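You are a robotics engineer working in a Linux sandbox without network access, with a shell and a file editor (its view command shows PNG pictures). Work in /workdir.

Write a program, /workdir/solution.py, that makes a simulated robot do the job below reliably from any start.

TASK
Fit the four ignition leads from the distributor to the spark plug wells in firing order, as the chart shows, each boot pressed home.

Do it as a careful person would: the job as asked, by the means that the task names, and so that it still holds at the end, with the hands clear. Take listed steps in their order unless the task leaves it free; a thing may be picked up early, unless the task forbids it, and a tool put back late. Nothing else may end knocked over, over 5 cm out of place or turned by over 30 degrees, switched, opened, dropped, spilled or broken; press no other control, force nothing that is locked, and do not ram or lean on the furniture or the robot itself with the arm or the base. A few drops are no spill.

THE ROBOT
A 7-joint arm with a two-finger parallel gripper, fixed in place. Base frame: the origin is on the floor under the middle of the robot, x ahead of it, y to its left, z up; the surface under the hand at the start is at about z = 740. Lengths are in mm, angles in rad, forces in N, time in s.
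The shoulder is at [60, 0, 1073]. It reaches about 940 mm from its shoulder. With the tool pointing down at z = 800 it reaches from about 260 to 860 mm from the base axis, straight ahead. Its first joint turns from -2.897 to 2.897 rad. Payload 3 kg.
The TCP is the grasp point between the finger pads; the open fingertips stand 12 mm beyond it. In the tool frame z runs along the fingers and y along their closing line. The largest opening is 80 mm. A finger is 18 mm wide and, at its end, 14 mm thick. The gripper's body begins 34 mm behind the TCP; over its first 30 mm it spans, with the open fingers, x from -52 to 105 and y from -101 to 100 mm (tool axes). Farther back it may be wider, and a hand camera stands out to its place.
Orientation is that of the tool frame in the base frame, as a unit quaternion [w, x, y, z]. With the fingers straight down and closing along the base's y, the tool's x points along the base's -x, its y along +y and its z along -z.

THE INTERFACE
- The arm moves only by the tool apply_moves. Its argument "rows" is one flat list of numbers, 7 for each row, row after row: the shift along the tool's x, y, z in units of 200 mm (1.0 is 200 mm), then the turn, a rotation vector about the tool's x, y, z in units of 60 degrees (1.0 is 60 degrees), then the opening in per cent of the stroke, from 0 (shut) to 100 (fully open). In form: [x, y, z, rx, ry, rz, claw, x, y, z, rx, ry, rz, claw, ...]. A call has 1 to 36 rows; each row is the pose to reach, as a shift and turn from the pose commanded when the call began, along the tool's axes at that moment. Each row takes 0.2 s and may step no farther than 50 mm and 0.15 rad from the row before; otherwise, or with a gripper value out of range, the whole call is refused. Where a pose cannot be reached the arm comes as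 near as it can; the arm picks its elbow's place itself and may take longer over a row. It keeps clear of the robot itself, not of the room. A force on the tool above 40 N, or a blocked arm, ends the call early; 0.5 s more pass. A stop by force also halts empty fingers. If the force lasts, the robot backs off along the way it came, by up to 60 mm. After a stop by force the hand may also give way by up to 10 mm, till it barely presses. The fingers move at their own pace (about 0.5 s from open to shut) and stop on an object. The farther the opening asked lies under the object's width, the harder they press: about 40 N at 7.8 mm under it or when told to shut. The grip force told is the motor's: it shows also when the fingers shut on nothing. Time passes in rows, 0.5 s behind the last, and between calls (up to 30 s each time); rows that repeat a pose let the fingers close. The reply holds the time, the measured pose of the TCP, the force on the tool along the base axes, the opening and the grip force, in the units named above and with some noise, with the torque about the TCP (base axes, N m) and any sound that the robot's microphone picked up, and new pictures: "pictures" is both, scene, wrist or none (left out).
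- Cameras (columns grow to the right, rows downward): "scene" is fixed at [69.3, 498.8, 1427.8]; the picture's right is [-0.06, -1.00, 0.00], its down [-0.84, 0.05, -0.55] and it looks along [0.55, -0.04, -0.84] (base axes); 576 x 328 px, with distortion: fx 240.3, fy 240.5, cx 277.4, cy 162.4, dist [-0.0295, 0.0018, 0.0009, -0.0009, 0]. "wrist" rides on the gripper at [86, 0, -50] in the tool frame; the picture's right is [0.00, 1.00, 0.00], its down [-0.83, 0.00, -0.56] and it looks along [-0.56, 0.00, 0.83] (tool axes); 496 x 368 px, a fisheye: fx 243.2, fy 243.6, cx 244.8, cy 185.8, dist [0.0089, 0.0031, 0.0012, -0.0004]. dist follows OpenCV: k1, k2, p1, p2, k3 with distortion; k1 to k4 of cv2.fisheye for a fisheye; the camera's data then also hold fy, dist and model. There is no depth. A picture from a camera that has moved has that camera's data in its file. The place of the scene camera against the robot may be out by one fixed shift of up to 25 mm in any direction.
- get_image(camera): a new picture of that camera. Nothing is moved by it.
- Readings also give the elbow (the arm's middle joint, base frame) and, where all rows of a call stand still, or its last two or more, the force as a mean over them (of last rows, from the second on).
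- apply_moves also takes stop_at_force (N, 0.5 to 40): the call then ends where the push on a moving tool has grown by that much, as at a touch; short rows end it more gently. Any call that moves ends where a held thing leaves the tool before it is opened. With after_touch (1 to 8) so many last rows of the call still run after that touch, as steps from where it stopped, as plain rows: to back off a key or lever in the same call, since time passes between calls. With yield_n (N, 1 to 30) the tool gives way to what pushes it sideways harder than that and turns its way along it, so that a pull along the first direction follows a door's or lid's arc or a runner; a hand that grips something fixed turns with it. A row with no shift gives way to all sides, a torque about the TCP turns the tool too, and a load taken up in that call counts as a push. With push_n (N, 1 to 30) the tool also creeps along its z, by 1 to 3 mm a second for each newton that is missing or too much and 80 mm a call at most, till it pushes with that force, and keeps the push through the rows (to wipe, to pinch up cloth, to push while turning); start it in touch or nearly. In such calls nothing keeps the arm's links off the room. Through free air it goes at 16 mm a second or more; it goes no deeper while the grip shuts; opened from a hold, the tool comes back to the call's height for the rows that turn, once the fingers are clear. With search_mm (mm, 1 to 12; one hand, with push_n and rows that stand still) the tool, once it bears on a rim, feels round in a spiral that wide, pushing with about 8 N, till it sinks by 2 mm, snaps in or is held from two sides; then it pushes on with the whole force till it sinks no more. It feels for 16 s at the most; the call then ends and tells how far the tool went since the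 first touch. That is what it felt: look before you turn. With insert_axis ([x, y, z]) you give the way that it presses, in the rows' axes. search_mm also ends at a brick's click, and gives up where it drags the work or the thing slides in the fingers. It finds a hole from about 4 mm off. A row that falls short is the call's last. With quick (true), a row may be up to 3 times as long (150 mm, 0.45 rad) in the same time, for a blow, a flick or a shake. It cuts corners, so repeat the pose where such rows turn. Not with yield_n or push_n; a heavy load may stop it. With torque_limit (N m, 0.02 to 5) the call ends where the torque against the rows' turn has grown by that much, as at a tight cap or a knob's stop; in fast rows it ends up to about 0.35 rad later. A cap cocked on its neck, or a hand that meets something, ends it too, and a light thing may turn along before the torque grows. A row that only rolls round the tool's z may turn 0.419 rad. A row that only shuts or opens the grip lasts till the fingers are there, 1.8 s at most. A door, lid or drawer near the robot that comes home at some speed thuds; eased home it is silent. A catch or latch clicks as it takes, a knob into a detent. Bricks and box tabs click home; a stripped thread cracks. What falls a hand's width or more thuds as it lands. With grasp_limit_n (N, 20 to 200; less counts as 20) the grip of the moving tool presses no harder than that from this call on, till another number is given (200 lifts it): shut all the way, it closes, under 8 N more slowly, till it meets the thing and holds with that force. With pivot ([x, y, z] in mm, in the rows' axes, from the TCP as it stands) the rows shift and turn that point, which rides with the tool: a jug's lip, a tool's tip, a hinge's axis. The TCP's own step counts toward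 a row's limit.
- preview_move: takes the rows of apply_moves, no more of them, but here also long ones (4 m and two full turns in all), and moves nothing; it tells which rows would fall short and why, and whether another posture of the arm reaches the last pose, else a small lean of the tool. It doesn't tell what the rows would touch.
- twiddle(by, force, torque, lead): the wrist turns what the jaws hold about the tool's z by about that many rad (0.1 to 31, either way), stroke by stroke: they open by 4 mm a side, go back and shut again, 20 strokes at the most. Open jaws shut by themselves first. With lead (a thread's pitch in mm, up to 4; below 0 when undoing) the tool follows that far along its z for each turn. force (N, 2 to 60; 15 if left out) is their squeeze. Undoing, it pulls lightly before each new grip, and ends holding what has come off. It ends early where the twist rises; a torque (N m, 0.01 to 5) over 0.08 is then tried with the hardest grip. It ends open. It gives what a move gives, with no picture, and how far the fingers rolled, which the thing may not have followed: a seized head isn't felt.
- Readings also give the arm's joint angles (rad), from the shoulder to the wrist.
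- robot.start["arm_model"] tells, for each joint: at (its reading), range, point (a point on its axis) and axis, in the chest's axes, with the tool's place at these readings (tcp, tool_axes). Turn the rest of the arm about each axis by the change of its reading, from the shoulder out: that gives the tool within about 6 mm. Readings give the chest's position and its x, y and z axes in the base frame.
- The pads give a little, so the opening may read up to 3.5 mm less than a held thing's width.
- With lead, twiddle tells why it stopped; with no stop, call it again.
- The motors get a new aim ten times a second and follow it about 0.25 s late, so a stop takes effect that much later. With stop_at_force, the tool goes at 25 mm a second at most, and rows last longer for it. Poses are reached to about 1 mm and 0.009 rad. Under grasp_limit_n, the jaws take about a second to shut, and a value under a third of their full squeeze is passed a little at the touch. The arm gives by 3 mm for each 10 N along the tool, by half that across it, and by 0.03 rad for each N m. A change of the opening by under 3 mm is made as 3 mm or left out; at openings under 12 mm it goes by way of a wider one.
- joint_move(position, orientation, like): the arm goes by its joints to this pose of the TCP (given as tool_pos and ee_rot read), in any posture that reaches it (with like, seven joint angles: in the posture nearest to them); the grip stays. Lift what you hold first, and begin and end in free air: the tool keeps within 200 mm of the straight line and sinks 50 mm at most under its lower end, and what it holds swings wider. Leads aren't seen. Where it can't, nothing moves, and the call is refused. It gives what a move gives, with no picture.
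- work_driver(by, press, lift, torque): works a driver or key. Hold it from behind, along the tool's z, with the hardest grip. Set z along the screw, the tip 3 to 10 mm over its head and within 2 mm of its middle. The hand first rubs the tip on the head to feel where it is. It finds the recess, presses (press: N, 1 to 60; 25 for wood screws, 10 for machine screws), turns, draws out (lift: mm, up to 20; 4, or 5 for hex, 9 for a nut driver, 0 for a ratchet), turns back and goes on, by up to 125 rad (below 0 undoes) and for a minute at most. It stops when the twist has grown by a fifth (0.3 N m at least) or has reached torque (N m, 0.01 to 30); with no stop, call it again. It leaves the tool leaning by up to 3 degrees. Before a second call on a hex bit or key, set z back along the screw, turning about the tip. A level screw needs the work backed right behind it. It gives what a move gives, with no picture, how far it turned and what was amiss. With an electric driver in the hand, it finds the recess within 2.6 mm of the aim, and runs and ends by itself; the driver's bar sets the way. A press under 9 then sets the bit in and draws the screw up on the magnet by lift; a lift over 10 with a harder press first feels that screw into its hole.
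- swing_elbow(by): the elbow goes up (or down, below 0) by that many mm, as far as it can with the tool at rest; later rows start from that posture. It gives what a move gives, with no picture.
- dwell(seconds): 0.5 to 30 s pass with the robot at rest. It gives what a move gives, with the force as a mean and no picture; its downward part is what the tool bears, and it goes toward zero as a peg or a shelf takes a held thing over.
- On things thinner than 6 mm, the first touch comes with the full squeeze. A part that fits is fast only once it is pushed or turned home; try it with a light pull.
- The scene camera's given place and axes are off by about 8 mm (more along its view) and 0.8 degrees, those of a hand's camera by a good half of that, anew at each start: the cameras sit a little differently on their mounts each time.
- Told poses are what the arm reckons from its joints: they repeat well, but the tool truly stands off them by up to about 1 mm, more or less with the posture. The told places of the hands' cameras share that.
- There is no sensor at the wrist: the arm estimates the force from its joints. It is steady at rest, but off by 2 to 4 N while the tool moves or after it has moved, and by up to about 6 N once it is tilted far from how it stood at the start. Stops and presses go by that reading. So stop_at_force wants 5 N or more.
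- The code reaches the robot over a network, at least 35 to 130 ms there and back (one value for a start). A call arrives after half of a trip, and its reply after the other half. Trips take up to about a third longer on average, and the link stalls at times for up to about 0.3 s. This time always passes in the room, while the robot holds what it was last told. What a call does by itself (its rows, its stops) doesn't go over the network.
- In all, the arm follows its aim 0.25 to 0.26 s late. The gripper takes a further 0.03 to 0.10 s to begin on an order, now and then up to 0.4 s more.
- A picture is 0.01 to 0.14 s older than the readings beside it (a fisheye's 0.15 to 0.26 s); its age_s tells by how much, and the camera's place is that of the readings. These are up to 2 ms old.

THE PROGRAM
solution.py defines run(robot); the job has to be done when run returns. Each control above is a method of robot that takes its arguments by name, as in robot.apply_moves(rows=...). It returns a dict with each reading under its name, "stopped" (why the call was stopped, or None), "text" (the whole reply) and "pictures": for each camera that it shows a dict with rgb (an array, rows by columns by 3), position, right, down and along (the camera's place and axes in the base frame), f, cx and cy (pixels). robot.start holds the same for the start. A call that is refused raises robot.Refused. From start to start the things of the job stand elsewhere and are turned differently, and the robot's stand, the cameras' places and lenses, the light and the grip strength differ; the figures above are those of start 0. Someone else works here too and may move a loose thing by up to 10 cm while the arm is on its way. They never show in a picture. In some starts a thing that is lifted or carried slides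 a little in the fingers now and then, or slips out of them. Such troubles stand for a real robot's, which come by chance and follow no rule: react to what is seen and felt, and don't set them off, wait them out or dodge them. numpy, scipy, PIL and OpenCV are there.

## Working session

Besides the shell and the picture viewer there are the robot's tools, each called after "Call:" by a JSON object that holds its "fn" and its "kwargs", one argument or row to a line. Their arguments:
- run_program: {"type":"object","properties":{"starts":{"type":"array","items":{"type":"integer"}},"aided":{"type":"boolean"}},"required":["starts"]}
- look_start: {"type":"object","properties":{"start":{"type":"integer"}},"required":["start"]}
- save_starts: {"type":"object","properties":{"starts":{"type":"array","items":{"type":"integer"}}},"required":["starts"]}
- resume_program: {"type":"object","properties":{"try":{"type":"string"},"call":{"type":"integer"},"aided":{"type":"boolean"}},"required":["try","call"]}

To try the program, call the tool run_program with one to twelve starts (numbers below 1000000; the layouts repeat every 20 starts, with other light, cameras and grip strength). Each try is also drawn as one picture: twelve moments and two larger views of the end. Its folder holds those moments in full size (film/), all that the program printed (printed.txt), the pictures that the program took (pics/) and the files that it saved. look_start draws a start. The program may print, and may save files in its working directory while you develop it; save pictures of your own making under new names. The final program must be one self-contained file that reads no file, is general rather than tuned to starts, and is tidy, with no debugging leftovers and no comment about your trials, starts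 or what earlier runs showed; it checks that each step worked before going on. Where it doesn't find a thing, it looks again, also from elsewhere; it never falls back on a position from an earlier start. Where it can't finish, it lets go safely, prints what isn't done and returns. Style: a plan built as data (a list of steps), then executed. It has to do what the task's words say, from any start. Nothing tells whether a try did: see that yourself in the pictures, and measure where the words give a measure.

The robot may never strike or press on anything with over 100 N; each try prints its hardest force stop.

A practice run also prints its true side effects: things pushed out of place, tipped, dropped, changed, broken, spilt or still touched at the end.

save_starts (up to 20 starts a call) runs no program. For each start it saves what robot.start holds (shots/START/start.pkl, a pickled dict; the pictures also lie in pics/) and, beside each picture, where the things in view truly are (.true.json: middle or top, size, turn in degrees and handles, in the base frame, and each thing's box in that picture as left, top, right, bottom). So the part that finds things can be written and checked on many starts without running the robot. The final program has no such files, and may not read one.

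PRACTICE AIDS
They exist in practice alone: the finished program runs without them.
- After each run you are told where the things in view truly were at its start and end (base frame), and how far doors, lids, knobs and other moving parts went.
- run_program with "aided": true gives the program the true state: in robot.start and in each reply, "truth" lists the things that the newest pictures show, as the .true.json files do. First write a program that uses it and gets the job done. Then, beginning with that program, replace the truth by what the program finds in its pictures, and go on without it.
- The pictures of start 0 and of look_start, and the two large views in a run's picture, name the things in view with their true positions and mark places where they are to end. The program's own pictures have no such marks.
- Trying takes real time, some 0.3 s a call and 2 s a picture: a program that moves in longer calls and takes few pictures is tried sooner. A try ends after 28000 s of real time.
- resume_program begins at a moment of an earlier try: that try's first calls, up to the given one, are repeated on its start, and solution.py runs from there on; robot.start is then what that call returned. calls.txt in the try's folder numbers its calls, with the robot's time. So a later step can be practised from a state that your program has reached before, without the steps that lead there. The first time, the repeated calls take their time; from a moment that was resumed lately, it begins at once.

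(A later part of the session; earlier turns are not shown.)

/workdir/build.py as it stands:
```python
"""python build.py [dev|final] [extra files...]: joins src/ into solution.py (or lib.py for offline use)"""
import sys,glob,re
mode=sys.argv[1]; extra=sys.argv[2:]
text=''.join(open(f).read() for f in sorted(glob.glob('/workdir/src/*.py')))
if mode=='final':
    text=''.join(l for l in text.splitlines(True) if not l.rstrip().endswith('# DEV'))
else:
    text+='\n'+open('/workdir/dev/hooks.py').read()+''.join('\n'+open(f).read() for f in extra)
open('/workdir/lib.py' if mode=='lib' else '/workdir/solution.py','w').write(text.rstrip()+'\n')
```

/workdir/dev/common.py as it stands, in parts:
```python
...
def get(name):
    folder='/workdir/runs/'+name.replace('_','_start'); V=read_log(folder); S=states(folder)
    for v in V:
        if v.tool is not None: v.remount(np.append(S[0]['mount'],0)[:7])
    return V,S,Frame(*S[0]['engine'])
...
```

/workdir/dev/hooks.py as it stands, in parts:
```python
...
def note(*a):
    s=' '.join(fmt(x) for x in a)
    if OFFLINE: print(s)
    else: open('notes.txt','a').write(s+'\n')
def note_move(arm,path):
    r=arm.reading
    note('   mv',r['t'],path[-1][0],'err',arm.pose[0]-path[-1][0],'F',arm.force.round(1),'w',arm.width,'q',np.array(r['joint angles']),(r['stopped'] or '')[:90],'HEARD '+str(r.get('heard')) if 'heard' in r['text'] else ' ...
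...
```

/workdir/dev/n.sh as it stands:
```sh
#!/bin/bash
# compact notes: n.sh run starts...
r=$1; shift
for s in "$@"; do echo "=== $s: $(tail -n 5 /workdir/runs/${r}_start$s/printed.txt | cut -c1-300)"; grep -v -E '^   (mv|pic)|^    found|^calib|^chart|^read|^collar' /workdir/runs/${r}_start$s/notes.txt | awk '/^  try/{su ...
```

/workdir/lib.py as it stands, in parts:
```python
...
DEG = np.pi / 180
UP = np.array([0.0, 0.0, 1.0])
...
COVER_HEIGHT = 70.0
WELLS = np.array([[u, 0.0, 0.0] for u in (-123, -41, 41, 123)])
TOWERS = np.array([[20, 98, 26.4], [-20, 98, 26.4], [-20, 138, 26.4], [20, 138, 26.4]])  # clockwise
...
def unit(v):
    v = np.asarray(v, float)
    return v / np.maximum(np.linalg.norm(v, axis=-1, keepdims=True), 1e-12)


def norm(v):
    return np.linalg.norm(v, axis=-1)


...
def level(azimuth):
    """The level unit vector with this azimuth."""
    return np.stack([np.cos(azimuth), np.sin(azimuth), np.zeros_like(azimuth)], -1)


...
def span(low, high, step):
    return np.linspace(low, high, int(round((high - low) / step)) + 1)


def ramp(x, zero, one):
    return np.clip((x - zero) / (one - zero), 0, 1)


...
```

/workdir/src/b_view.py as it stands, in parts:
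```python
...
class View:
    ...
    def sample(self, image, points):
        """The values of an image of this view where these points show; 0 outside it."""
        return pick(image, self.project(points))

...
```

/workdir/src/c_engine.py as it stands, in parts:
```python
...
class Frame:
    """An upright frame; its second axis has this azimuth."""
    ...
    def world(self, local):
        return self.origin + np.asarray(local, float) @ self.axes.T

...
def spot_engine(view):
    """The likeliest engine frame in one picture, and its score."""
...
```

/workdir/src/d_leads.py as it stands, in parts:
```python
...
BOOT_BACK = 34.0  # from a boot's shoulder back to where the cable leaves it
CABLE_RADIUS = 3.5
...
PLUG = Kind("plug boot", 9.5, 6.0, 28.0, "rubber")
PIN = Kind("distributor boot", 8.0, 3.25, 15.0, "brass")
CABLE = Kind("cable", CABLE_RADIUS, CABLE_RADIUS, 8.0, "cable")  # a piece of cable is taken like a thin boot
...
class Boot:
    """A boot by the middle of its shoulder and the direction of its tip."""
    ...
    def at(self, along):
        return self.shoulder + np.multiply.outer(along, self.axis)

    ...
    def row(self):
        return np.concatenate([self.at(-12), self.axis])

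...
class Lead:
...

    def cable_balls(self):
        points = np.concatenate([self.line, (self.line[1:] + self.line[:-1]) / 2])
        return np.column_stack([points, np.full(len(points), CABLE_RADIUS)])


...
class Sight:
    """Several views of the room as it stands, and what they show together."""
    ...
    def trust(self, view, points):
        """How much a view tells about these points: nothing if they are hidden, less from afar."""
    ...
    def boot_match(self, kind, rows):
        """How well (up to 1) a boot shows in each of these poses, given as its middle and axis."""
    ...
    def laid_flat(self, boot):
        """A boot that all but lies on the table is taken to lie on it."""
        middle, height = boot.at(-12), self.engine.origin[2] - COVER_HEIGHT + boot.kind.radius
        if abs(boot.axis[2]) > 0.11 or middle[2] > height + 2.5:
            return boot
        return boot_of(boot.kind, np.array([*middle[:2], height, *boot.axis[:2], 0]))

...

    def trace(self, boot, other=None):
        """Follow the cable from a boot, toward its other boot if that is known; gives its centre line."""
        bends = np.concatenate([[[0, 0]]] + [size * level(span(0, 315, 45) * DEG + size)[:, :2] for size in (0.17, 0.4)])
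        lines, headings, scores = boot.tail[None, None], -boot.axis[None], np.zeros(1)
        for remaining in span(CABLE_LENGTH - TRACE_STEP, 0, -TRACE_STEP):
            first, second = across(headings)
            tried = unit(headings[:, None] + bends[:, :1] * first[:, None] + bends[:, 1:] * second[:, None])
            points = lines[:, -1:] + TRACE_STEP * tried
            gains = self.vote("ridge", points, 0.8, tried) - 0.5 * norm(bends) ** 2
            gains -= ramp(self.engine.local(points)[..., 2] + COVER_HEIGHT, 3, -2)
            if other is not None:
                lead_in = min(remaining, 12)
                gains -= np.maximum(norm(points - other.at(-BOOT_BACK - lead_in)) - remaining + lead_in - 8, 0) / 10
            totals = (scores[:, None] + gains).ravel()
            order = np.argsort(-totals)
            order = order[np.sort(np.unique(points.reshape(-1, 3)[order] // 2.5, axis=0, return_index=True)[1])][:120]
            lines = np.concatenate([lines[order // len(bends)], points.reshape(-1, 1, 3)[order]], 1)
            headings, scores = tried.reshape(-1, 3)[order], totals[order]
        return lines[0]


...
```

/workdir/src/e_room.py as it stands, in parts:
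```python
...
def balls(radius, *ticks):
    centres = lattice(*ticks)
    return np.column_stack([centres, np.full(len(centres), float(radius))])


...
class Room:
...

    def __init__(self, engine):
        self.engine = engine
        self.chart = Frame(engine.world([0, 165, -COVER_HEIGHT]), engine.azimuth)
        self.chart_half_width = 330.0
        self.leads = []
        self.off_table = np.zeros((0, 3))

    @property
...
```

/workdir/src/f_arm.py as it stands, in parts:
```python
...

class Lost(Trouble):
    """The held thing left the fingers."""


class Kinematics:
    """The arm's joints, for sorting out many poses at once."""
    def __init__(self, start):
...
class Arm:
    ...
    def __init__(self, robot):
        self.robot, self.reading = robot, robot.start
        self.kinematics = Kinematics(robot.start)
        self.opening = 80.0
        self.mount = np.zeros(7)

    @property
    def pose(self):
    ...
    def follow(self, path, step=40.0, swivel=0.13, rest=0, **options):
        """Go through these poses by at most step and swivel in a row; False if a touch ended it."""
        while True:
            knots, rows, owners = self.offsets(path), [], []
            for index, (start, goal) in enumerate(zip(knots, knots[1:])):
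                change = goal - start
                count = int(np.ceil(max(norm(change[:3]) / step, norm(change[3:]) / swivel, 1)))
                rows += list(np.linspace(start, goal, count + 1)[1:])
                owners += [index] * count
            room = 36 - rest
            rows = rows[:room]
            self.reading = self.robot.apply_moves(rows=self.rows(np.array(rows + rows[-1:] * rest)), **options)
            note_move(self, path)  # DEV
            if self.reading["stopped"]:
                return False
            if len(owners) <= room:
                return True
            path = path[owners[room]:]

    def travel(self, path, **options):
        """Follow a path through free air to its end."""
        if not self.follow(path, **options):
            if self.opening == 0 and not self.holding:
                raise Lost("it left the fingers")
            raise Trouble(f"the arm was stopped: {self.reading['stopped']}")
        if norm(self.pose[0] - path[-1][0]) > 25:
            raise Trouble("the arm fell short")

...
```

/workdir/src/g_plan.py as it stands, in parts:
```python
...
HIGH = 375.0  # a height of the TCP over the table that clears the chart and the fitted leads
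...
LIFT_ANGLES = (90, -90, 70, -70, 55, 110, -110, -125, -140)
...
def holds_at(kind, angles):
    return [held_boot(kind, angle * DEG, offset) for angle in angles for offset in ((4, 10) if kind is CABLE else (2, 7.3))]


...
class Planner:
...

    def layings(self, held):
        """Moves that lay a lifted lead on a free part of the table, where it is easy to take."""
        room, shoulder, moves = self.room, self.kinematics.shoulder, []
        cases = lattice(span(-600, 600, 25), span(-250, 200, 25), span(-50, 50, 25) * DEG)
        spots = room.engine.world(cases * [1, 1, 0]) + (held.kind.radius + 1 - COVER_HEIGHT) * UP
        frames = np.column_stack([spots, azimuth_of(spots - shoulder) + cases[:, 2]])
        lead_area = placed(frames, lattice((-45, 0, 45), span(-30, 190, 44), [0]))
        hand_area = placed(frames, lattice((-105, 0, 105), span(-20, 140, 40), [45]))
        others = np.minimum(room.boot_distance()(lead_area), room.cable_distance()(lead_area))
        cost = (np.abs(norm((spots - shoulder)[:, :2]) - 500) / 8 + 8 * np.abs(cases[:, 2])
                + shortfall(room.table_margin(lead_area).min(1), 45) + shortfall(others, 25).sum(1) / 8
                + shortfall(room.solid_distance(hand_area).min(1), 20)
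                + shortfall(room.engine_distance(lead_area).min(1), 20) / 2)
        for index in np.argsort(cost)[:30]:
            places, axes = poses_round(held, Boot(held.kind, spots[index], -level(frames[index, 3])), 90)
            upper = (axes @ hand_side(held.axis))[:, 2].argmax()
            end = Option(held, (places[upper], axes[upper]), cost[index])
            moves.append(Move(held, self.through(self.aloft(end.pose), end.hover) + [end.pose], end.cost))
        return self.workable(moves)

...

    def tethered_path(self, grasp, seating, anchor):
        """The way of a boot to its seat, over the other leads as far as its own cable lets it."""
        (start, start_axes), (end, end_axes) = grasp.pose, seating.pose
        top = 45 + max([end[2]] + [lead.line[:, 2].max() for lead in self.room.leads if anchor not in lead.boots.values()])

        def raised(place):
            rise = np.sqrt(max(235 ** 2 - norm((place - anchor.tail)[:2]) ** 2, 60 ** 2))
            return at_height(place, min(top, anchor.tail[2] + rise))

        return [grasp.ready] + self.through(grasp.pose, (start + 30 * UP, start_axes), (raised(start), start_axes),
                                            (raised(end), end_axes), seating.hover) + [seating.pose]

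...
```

View /workdir/runs/011_start8/film.png

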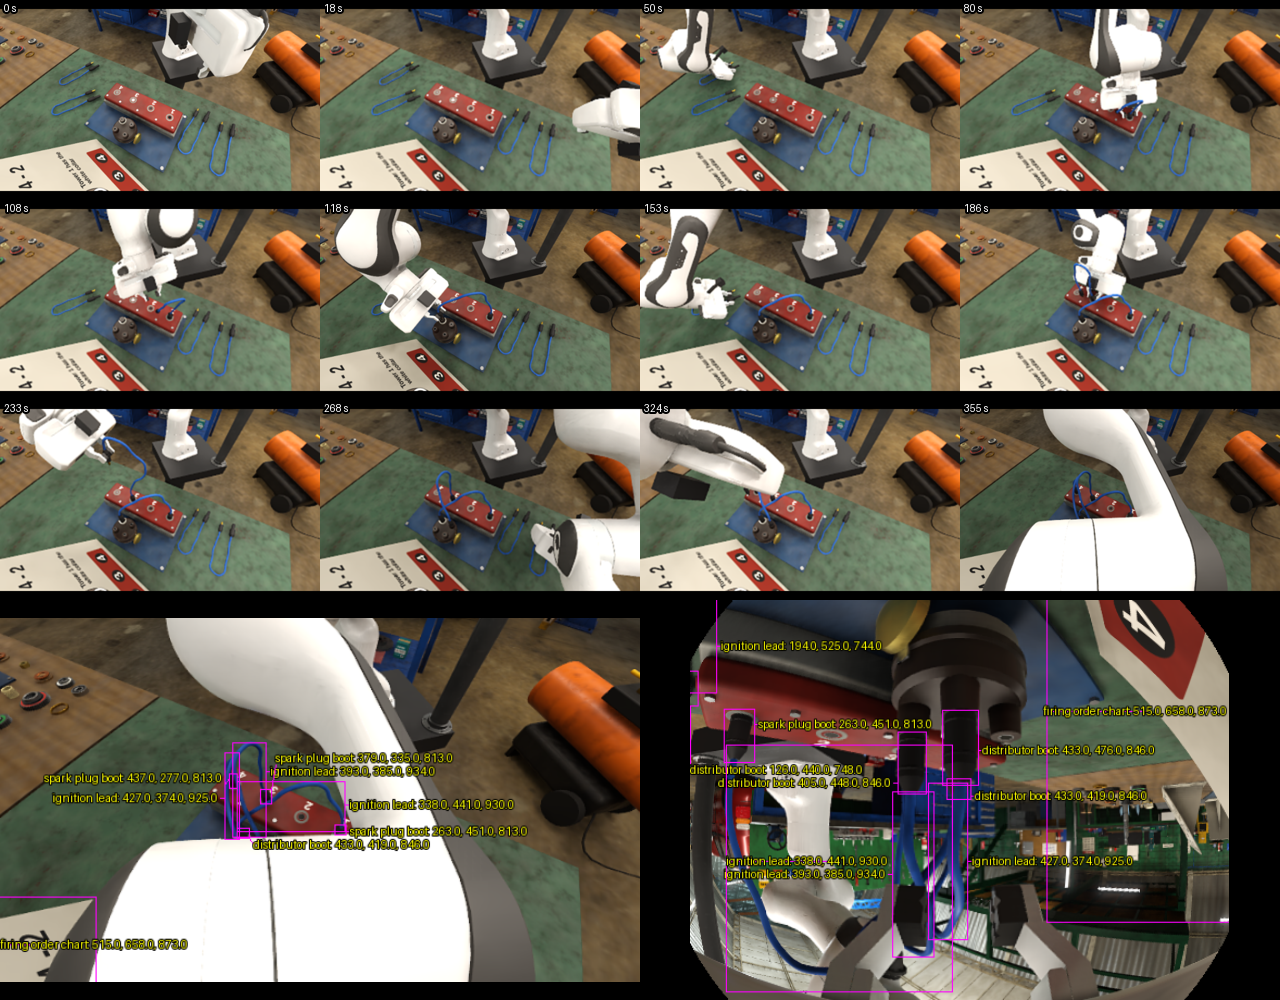

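```bash
cd /workdir && W=300 dev/n.sh 011 8 0; ls runs shots | head -80; cat tools.py; cat shots/0/pics/*wrist*.true.json | head -c 2500
```

```text
=== 8: seat_plug 2 no lead can be taken
STEP seat_plug1
  truth study est-true [-0.53 -0.31  0.68] tilt 90.00 90 yaw -65.00
  move cost 3.65 alpha 40 [ 6.6  0.  19.2] [386, -90, -53] h-20 t[0, 50] -> [386, -90, 280] h-20 t[0, 0] q [ 0.17  0.83 -0.01  1.54 -0.2   1.63 -0.2 ]
  hang ahead/left/up [  90.8  -40.1 -135.2] tilt 15
  move cost 33.85 alpha 40 [ 6.1  0.  19. ] [363, -75, 280] h-22 t[0, -2] -> [-118, -6, 19] h37 t[0, -40] q [-0.31 -0.17  0.35  2.2   0.06  1.1  -0.35]
  hang ahead/left/up [ 17.5 -58.7 -72.9] tilt 12
  truth held est-true [ 0.11  0.13 -0.5 ] tilt 0.20 1 yaw -7.00
  try [ 0.94 0.22 -6.87]
  press [ 0.29  0.96 -0.57] True [-2.7  1.4  1.9]
STEP seat_pin1
  free [-70.4   0.4   1.8] [ 0.23 -0.34 -0.91] gap 2.96
  truth free est-true [-0.59 -0.36  1.27] tilt 24.40 23 yaw -3.00
   options 485 3.00 496 0.00
  move cost 3.01 alpha 50 [13.3  0.  13.7] [-77, 11, 34] h48 t[-7, -26] -> [22, 98, 45] h90 t[0, -50] q [ 1.45  0.06 -0.46  2.59  1.16  0.44 -1.71]
  truth held est-true [ 0.45 -0.88  0.54] tilt 0.24 1 yaw 35.00
  try [-0.69 -0.16 -2.82] [ 2.14 -0.15 -0.02] [-0.69 -0.02 -6.52]
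  press [ 0.6  -0.48  0.18] True [0.5 0.2 1.9]
STEP seat_plug3
  truth study est-true [-0.16 -0.69  0.68] tilt 90.00 90 yaw -78.00
  move cost 3.65 alpha 40 [ 6.6  0.  19.2] [247, 65, -53] h-34 t[0, 50] -> [239, 44, 280] h-34 t[0, 0] q [0.36 1.08 0.02 1.07 0.12 1.86 0.16]
  hang ahead/left/up [  67.1  -45.9 -129.6] tilt 22
  move cost 0.04 alpha 40 [ 6.3  0.  19.7] [215, 41, 279] h-19 t[0, -4] -> [41, -8, 20] h-0 t[0, -40] q [-1.05  0.74  1.76  2.02 -0.75  1.36  0.56]
  hang ahead/left/up [  9.1 -45.  -63.6] tilt 16
  truth held est-true [ 1.09  0.07 -0.5 ] tilt 0.10 1 yaw -45.00
  try [ 0.92 0.13 -3.13] [-2.33 -0.14 -1.13] [-0.14 -0.07 -1.53] [ 1.91 0.13 -8.13]
  press [1.16 0.95 5.97] False [-2.3 -0.8 -3.3]
  press [ 0.96  0.65 -0.83] True [-3.1 -3.6  4.3]
STEP seat_pin3
  free [89.3  6.5  0.1] [ 0.05 -0.01 -1.  ] gap 3.88
  truth free est-true [-0.74 -0.7  -0.22] tilt 2.99 2 yaw -43.00
   options 458 3.00 489 2.34
  move cost 9.21 alpha 50 [13.3  0.  13.7] [89, 6, 34] h68 t[0, -47] -> [-21, 99, 45] h-135 t[0, -50] q [-0.9   0.61  1.23  2.53  0.5   0.54 -2.13]
  truth held est-true [0.06 0.01 0.98] tilt 0.27 1 yaw 114.00
  try [-0.38 -0.22 -7.03]
  press [0.28 0.58 0.67] True [-0.5  0.5  1.4]
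STEP seat_plug4
  truth study est-true [ 0.17 -1.04  0.68] tilt 90.00 90 yaw -45.00
  move cost 3.65 alpha 40 [ 6.6  0.  19.2] [-372, -82, -53] h0 t[0, 50] -> [-350, -101, 280] h0 t[0, 0] q [1.39 0.92 0.05 1.38 0.44 1.59 0.48]
  hang ahead/left/up [  54.9  -36.2 -135.5] tilt 27
  move cost 0.04 alpha 40 [ 6.1  0.  19.6] [-326, -85, 279] h84 t[0, -2] -> [127, -7, 19] h30 t[0, -40] q [ 0.77 -0.06  0.84  2.07  0.05  1.11 -0.72]
  hang ahead/left/up [ 24.2 -50.5 -67.8] tilt 14
  truth held est-true [-0.16  0.98 -0.91] tilt 0.40 1 yaw -13.00
  try [ 1.02 0.05 -7.06]
  press [-0.11  0.9  -1.16] True [-3.1  3.4 -0.6]
STEP seat_pin4
  free [144.3  26.7   0.7] [-0.08  0.02 -1.  ] gap 3.03
  truth free est-true [-0.83 -0.06  0.32] tilt 4.76 5 yaw -11.00
   options 490 3.00 495 0.00
  move cost 7.51 alpha 50 [13.3  0.  13.7] [149, 26, 34] h98 t[2, -54] -> [-21, 139, 45] h-135 t[0, -50] q [-0.83  1.24  1.22  1.93 -0.34  1.25 -1.91]
  truth held est-true [-0.73  0.01  1.08] tilt 0.40 1 yaw 116.00
  try [-0.05 -0.32 -7.32]
  press [-0.03 -0.25  0.88] True [-1.  -0.4  2. ]
preview would fall short: row 1 (row 1: joint 7 at its end (1 is at the shoulder); short by 4.0 mm and 0.0 rad; no clear posture reaches the last pose from here; it does with the tool turned by [0.524, 0.0, 0
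STEP seat_plug2
=== 0: seat_plug 3 the boot found no way in
STEP seat_plug1
  truth study est-true [ 0.13  0.26 -0.43] tilt 90.00 90 yaw -81.00
  move cost 3.65 alpha 40 [ 6.6  0.  19.2] [323, -121, -53] h-36 t[0, 50] -> [323, -121, 280] h-36 t[0, 0] q [ 0.13  0.68 -0.    1.81 -0.03  1.52 -0.02]
  hang ahead/left/up [  86.3  -42.2 -138.5] tilt 16
  move cost 27.60 alpha 40 [ 6.8  0.  20.1] [304, -105, 279] h-33 t[0, -2] -> [-120, -7, 20] h23 t[0, -40] q [-0.69 -0.48  0.73  2.39  0.34  1.15 -0.31]
  hang ahead/left/up [ 20.1 -55.3 -72.6] tilt 13
  truth held est-true [ 1.2   0.6  -0.51] tilt 0.32 1 yaw -22.00
  try [ 0.9 -0.2 -7.79]
  press [0.31 0.76 0.81] True [-1.9  0.3  0.3]
STEP seat_pin1
  free [-69.5   5.3   1.2] [ 0.15 -0.19 -0.97] gap 3.86
  truth free est-true [ 0.12 -0.18  0.01] tilt 14.11 14 yaw -20.00
   options 486 3.00 496 0.00
  move cost 3.05 alpha 50 [13.3  0.  13.7] [-73, 10, 35] h44 t[-2, -36] -> [22, 98, 46] h90 t[0, -50] q [ 2.11  0.12 -1.09  2.62  1.8   0.43 -2.21]
  truth held est-true [ 0.14 -0.66  0.27] tilt 0.11 0 yaw 24.00
  try [ 0.15 -0.36 -6.84]
  press [0.45 0.17 0.26] True [-1.6  0.7  1.6]
STEP seat_plug3
  truth study est-true [-0.23 -0.13 -0.43] tilt 90.00 90 yaw -60.00
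  move cost 3.65 alpha 40 [ 6.6  0.  19.2] [-309, -89, -53] h-15 t[0, 50] -> [-309, -89, 280] h-15 t[0, 0] q [1.26 0.72 0.06 1.77 0.56 1.37 0.48]
  hang ahead/left/up [  86.6  -41.  -138.4] tilt 16
  move cost 0.05 alpha 40 [ 6.6  0.  19.9] [-287, -75, 279] h40 t[0, -3] -> [41, -8, 20] h0 t[0, -40] q [-0.13  0.49  1.83  2.11 -0.5   1.21  0.4 ]
  hang ahead/left/up [ 23.4 -66.3 -67. ] tilt 8
  truth held est-true [ 0.94  0.9  -0.16] tilt 0.42 0 yaw -43.00
  try [ 1.11 0.33 -1.73] [-2.64 -0.16 0.57] [ 1.04 0.26 -1.53] [-1.93 -0.16 0.37] [ 0.12 -0.37 -0.03] [-1.72 1.32 0.47] [ 2.67 -0.09 -1.53] [ 0.05 -2. 0.47] [0.4 1.89 0.47] [ 3.02 -1.72 0.37] [3.3 1.11 0.07] [-2.5 -2. 0.57] [-3.98 0.48 0.47] [ 4.36 0.19 -0.43] [ 2.03 -2.85 0.47] [-0.94 -0.3 0.57] [-
runs:
002_start0
003_start0
004_start0
005_start0
006_start0
007_start0
008_start0
008_start1
008_start2
008_start3
008_start4
008_start5
008_start6
008_start7
008_start8
008_start9
009_start0
010_start0
010_start8
010_start9
011_start0
011_start4
011_start8
011_start9
012_start8

shots:
0
1
10
11
12
13
14
15
16
17
18
19
2
3
4
5
6
7
8
9
import pickle,cv2,numpy as np,json
def load(s): return pickle.load(open(f'/workdir/shots/{s}/start.pkl','rb'))
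def save(name,rgb,scale=1):
    im=cv2.resize(rgb,None,fx=scale,fy=scale,interpolation=cv2.INTER_CUBIC) if scale!=1 else rgb
    cv2.imwrite('/workdir/tmp/'+name,im[...,::-1] if im.ndim==3 else im)
def tile(ims,n):
    h=max(i.shape[0] for i in ims);w=max(i.shape[1] for i in ims)
    rows=(len(ims)+n-1)//n
    o=np.zeros((rows*h,n*w,3),np.uint8)
    for k,i in enumerate(ims):
        if i.ndim==2:i=np.dstack([i]*3)
        o[k//n*h:k//n*h+i.shape[0],k%n*w:k%n*w+i.shape[1]]=i
    return o
def project(c,P):
    P=np.asarray(P,float)-c['position']; x=P@c['right'];y=P@c['down'];z=P@c['along']
    k=c['dist']
    if c['model']=='fisheye':
        r=np.hypot(x,y)+1e-9; th=np.arctan2(r,z); t2=th*th; s=th*(1+t2*(k[0]+t2*(k[1]+t2*(k[2]+t2*k[3]))))/r
        return np.stack([c['f']*x*s+c['cx'],c['fy']*y*s+c['cy']],-1)
    z=np.maximum(z,1e-3);x=x/z;y=y/z;r2=np.minimum(x*x+y*y,4);s=1+r2*(k[0]+r2*(k[1]+r2*k[4]))
    return np.stack([c['f']*(x*s+2*k[2]*x*y+k[3]*(r2+2*x*x))+c['cx'],c['fy']*(y*s+k[2]*(r2+2*y*y)+2*k[3]*x*y)+c['cy']],-1)
def ray(c,uv):
    uv=np.asarray(uv,float);K=np.array([[c['f'],0,c['cx']],[0,c['fy'],c['cy']],[0,0,1]])
    if c['model']=='fisheye':
        x=(uv[...,0]-c['cx'])/c['f'];y=(uv[...,1]-c['cy'])/c['fy'];td=np.hypot(x,y)+1e-9;th=td.copy();k=c['dist']
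        for _ in range(8):
            t2=th*th;th=td/(1+t2*(k[0]+t2*(k[1]+t2*(k[2]+t2*k[3]))))
        v=np.stack([x/td*np.sin(th),y/td*np.sin(th),np.cos(th)],-1)
    else:
        n=cv2.undistortPoints(uv.reshape(-1,1,2),K,np.array(c['dist'])).reshape(uv.shape);v=np.concatenate([n,np.ones_like(n[...,:1])],-1);v/=np.linalg.norm(v,axis=-1,keepdims=True)
    return v@np.array([c['right'],c['down'],c['along']])
def onplane(c,uv,z):
    r=ray(c,uv);return c['position']+r*((z-c['position'][2])/r[...,2:3])
{"time_s": 0.0, "things": [{"name": "ignition lead", "centre": [193.0, 645.0, 744.0], "corners": [[126.0, 590.0, 748.0], [262.0, 653.0, 743.0], [246.0, 690.0, 743.0], [108.0, 632.0, 749.0]], "top_z": 749.0, "box": [455, -10, 513, 82]}, {"name": "spark plug boot", "centre": [80.0, 620.0, 749.0], "size": [19.0, 19.0, 62.0], "yaw": -66.0, "tilt": 90, "foot_top_z": [740.0, 759.0]}, {"name": "distributor boot", "centre": [105.0, 581.0, 748.0], "size": [16.0, 16.0, 49.0], "yaw": -67.0, "tilt": 90, "foot_top_z": [740.0, 756.0], "box": [461, -27, 489, 10]}, {"name": "ignition lead", "centre": [165.0, 548.0, 744.0], "corners": [[104.0, 487.0, 748.0], [232.0, 563.0, 743.0], [212.0, 598.0, 743.0], [81.0, 527.0, 749.0]], "top_z": 749.0, "box": [423, -47, 499, 62]}, {"name": "spark plug boot", "centre": [55.0, 512.0, 749.0], "size": [19.0, 19.0, 62.0], "yaw": -60.0, "tilt": 90, "foot_top_z": [740.0, 759.0], "box": [446, -46, 472, -19]}, {"name": "distributor boot", "centre": [83.0, 475.0, 748.0], "size": [16.0, 16.0, 49.0], "yaw": -60.0, "tilt": 90, "foot_top_z": [740.0, 756.0], "box": [427, -53, 457, -17]}, {"name": "ignition lead", "centre": [439.0, 231.0, 789.0], "corners": [[394.0, 190.0, 750.0], [431.0, 162.0, 748.0], [479.0, 259.0, 810.0], [445.0, 272.0, 842.0]], "top_z": 843.0, "box":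 [281, 92, 360, 155]}, {"name": "spark plug boot", "centre": [376.0, 167.0, 750.0], "size": [19.0, 19.0, 62.0], "yaw": -38.0, "tilt": 89, "foot_top_z": [740.0, 759.0], "box": [269, 68, 301, 95]}, {"name": "distributor boot", "centre": [416.0, 143.0, 748.0], "size": [16.0, 16.0, 49.0], "yaw": -38.0, "tilt": 91, "foot_top_z": [740.0, 757.0], "box": [259, 94, 283, 113]}, {"name": "ignition lead", "centre": [591.0, 43.0, 744.0], "corners": [[513.0, 7.0, 748.0], [660.0, 34.0, 743.0], [654.0, 74.0, 743.0], [506.0, 52.0, 749.0]], "top_z": 749.0, "box": [198, 150, 238, 213]}, {"name": "spark plug boot", "centre": [476.0, 47.0, 749.0], "size": [19.0, 19.0, 62.0], "yaw": -81.0, "tilt": 90, "foot_top_z": [740.0, 759.0], "box": [211, 119, 226, 150]}, {"name": "distributor boot", "centre": [490.0, 3.0, 748.0], "size": [16.0, 16.0, 49.0], "yaw": -81.0, "tilt": 90, "foot_top_z": [740.0, 756.0], "box": [190, 130, 203, 155]}]}
```

```bash
cd /workdir && python - <<'E'
import re
p='src/d_leads.py'; s=open(p).read()
s=s.replace("middle[2] > height + 2.5","middle[2] > height + 4.5")
s=s.replace('''    def trace(self, boot, other=None):''','''    def standout(self, seat):
        """How far a boot stands out of its seat, told by where its cable begins; inf if it isn't there."""
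        rises = span(-4, 12, 0.25)
        total, weights = 0, 0.1
        for view in self.views:
            toward = unit(view.position - seat.tail)
            points = seat.at(-BOOT_BACK - rises[:, None] - span(-4, 4, 0.5)) + CABLE_RADIUS * unit(toward * [1, 1, 0])
            weight = self.trust(view, points).min() * ramp(norm(toward[:2]), 0.25, 0.7)
            total = total + weight * view.sample(view.cable, points) @ np.sign(span(-4, 4, 0.5)) / 8
            weights = weights + weight
        note("    standout", seat.kind.name, rises[total.argmax()], total.max() / weights, weights)  # DEV
        return rises[total.argmax()] if total.max() / weights > 0.15 else np.inf

    def trace(self, boot, other=None):''')
open(p,'w').write(s)
E
python build.py lib && cat > dev/t20.py <<'E'
from common import *
for name in ('011_8','011_0','011_4','011_9','010_8','010_9'):
    V,S,E=get(name); print('==',name,len(V),[round(spot_engine(V[i])[1],2) for i in (0,1,2)])
    for s in S:
        if s['tag']!='watch': continue
        sight=Sight([v for v in V[s['n']-5:s['n']] if v.tool is not None],E)
        for boots,line in s['leads']:
            for k,(sh,ax) in boots.items():
                if ax[2]==-1: sight.standout(Boot(PLUG if 'plug' in k else PIN,sh,ax))
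        print('  empty:',end=''); sight.standout(Boot(PLUG,E.world(WELLS[1]),-UP));print('  empty:',end=''); sight.standout(Boot(PIN,E.world(TOWERS[3]),-UP))
        for boots,line in s['leads']:
            b=boots.get(PIN.name)
            if b and b[1][2]>-1 and b[1][2]<-.5 and s['n']<len(V):
                b=Boot(PIN,*b); sg=Sight([V[s['n']]],E)
                print('  ready pin',sg.boot_match(PIN,b.row[None]),[round(float(sg.boot_match(PIN,(b.row+np.r_[d,0,0,0])[None])[0]),2) for d in 12*level(span(0,270,90)*DEG)])
E
cd dev && python t20.py
```

```text
== 011_8 69 [np.float32(0.92), np.float32(0.64), np.float32(0.82)]
    standout plug boot 0.25 0.71 2.87
  empty:    standout plug boot -4.00 0.00 3.08
  empty:    standout distributor boot -4.00 0.00 3.10
  ready pin [0.8] [-0.1, 0.79, -0.03, 0.65]
    standout plug boot -0.25 0.71 2.87
    standout distributor boot -0.50 0.80 3.32
    standout plug boot 0.50 0.65 3.09
  empty:    standout plug boot -4.00 0.00 3.07
  empty:    standout distributor boot 2.75 0.07 3.07
  ready pin [0.74820397] [-0.16, 0.03, -0.02, 0.06]
    standout plug boot 0.50 0.74 2.57
    standout distributor boot -1.00 0.46 2.32
    standout plug boot 0.50 0.62 2.09
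    standout distributor boot 1.00 0.71 2.32
    standout plug boot 0.25 0.71 2.87
  empty:    standout plug boot -4.00 0.00 3.08
  empty:    standout distributor boot 12.00 0.15 2.88
  ready pin [0.73871889] [-0.09, -0.09, -0.22, -0.31]
== 011_0 38 [np.float32(0.76), np.float32(0.9), np.float32(0.92)]
    standout plug boot 0.50 0.69 2.89
  empty:    standout plug boot -4.00 0.00 3.10
  empty:    standout distributor boot -4.00 0.00 2.97
  ready pin [0.77313087] [-0.06, 0.79, 0.01, 0.79]
== 011_4 26 [np.float32(0.98), np.float32(0.91), np.float32(0.86)]
    standout plug boot 0.50 0.71 2.91
  empty:    standout plug boot -4.00 0.00 3.11
  empty:    standout distributor boot -4.00 0.00 2.96
  ready pin [0.70703235] [0.18, 0.08, 0.16, 0.1]
== 011_9 19 [np.float32(0.98), np.float32(0.65), np.float32(0.93)]
== 010_8 18 [np.float32(0.92), np.float32(0.64), np.float32(0.82)]
== 010_9 23 [np.float32(0.98), np.float32(0.65), np.float32(0.93)]
    standout plug boot 0.00 0.72 2.82
  empty:    standout plug boot -4.00 0.00 3.05
  empty:    standout distributor boot -4.00 0.00 2.74
```

```bash
cd /workdir && cp src/h_job.py dev/h_job_old.txt && python - <<'E'
def sub(p,*pairs):
    s=open(p).read()
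    for a,b in pairs:
        assert s.count(a)==1,(p,a,s.count(a))
        s=s.replace(a,b)
    open(p,'w').write(s)
open('dev/sub.py','w').write('''def sub(p,*pairs):
    s=open('/workdir/'+p).read()
    for a,b in pairs:
        assert s.count(a)==1,(p,a,s.count(a))
        s=s.replace(a,b)
    open('/workdir/'+p,'w').write(s)
''')
sub('src/d_leads.py',("total.max() / weights > 0.15","total.max() / weights > 0.25"),
('''    def cable_balls(self):''','''    def cable_pieces(self):
        return [Boot(CABLE, self.line[index + 2], unit(self.line[index + 2] - self.line[index - 2]))
                for index in range(5, len(self.line) - 5, 6)]

    def lies_under(self, other):
        """Whether the other lead crosses over this one."""
        mine, others = (np.concatenate([lead.cable_balls()] + [boot.balls() for boot in lead.boots.values()]) for lead in (self, other))
        apart = others[:, None] - mine
        crossing = norm(apart[..., :2]) < 6
        return crossing.any() and apart[crossing, 2].mean() > 0

    def cable_balls(self):'''))
sub('src/e_room.py',('''    def __init__(self, engine):
        self.engine = engine
        self.chart = Frame(engine.world([0, 165, -COVER_HEIGHT]), engine.azimuth)
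        self.chart_half_width = 330.0
        self.leads = []
        self.off_table = np.zeros((0, 3))
''','''    def __init__(self):
        self.engine = self.chart = self.chart_half_width = self.off_table = None
        self.seats = {}  # (cylinder, kind) -> the boot as it sits when home
        self.fitted = {}  # cylinder -> its lead, once one end is home
        self.loose = []

    def place(self, engine, chart=None):
        """Note where the engine stands; until the chart is found, all the room behind the engine counts as taken."""
        self.engine = engine
        self.chart = chart or Frame(engine.world([0, 165, -COVER_HEIGHT]), engine.azimuth)
        self.chart_half_width = 212.0 if chart else 330.0

    @property
    def leads(self):
        return [*self.fitted.values(), *self.loose]

    def is_home(self, cylinder, kind):
        return cylinder in self.fitted and self.fitted[cylinder].boots.get(kind) is self.seats[cylinder, kind]
'''))
sub('src/f_arm.py',('''class Lost(Trouble):
    """The held thing left the fingers."""


''',''),('''            if self.opening == 0 and not self.holding:
                raise Lost("it left the fingers")
''',''),
('''        self.mount = np.zeros(7)
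''','''        self.mount = np.zeros(7)
        self.snaps = 0  # how many were heard so far
'''),
('''            note_move(self, path)  # DEV
''','''            self.snaps += "snap" in self.reading["text"]
            note_move(self, path)  # DEV
'''))
sub('src/g_plan.py',('''    def layings(self, held):''','''    def layings(self, held, start):'''),
('''+ 8 * np.abs(cases[:, 2])
''','''+ 8 * np.abs(cases[:, 2]) + norm((spots - start)[:, :2]) / 20
'''),
('''    def tethered_path(self''','''    def liftings(self, leads, seat):
        """For each lead, the cost of taking it to this well, the boot to take it by and the price of each hold."""
        start, prices, ways = self.room.engine.world([0, -30, HIGH - COVER_HEIGHT]), {}, []
        for lead in leads:
            handles = [(boot, 35 if boot.kind is PLUG else 50) for boot in lead.boots.values()] + [(piece, 80) for piece in lead.cable_pieces()]
            choices = [(boot, {held: price + 5 * abs(held.axis[2]) for held in holds_at(boot.kind, LIFT_ANGLES)}) for boot, price in handles]
        return ways

    def tethered_path(self'''))
E
git status 2>/dev/null | head -1; grep -n "heard" -r runs/011_start8/notes.txt | head -3; grep -n "HEARD" runs/011_start8/notes.txt | head -3; head -c 1500 runs/011_start8/calls.txt
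```

```text
65:   mv 78.90 [262.  444.1 816.9] err [ 0.4  0.  11.4] F [-2.7  1.4  1.9] w 17.80 q [ 0.85  0.32  0.29  2.39  2.6   0.26 -2.9 ] stopped in row 16: the force on the tool passed its limit at 40 N (the readings are from a HEARD snap
112:   mv 128.60 [435.9 416.5 843.8] err [ 0.1  0.  12.2] F [0.5 0.2 1.9] w 14.60 q [ 1.    0.55 -0.42  2.02  1.18  1.24 -2.52] stopped in row 11: the force on the tool changed by as much as was asked; the commanded po HEARD snap
158:   mv 186.00 [374.6 329.9 817.7] err [-0.2 -0.3 11.2] F [-3.1 -3.6  4.3] w 17.80 q [-0.76  0.97  1.23  2.62 -2.48  0.69  1.65] stopped in row 9: the force on the tool changed by as much as was asked; the commanded pos HEARD snap
1 0.0 s get_image
2 0.3 s get_image
3 3.3 s joint_move
4 3.4 s get_image
5 5.9 s joint_move
6 6.0 s get_image
7 8.2 s joint_move
8 8.2 s get_image
9 10.6 s joint_move
10 10.7 s get_image
11 12.5 s joint_move
12 12.6 s get_image
13 15.2 s joint_move
14 15.3 s get_image
15 17.5 s joint_move
16 17.5 s get_image
17 20.5 s joint_move
18 20.6 s get_image
19 22.6 s joint_move
20 22.6 s get_image
21 27.4 s joint_move
22 27.5 s get_image
23 37.8 s joint_move
24 37.8 s get_image
25 42.4 s joint_move
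26 42.5 s get_image
27 44.4 s apply_moves
28 47.5 s joint_move
29 47.5 s preview_move
30 47.6 s get_image
31 48.9 s apply_moves
32 50.1 s apply_moves
33 50.1 s get_image
34 51.5 s apply_moves
35 55.0 s apply_moves
36 55.1 s get_image
37 56.7 s joint_move
38 64.4 s apply_moves
39 67.6 s apply_moves
40 67.6 s get_image
41 72.0 s apply_moves
42 72.0 s get_image
43 75.2 s apply_moves
44 78.9 s apply_moves
45 80.2 s apply_moves
46 80.3 s preview_move
47 82.0 s apply_moves
48 82.1 s get_image
49 83.6 s apply_moves
50 86.1 s joint_move
51 88.2 s joint_move
52 88.3 s get_image
53 90.9 s joint_move
54 91.0 s get_image
55 94.2 s joint_move
56 94.2 s get_image
57 96.3 s joint_move
58 98.1 s joint_move
59 98.1 s get_image
60 102.3 s apply_moves
61 104.2 s joint_move
62 105.9 s joint_move
63 107.8 s joint_move
64 107.8 s preview_move
65 107.9 s get_image
66 109.2 s apply_moves
67 110.4 s apply_moves
68 110.4 s get_image
69 111.8 s apply_moves
70 114.0 s apply_moves
71 114.0 s get_image
72 115.8 s apply_
```

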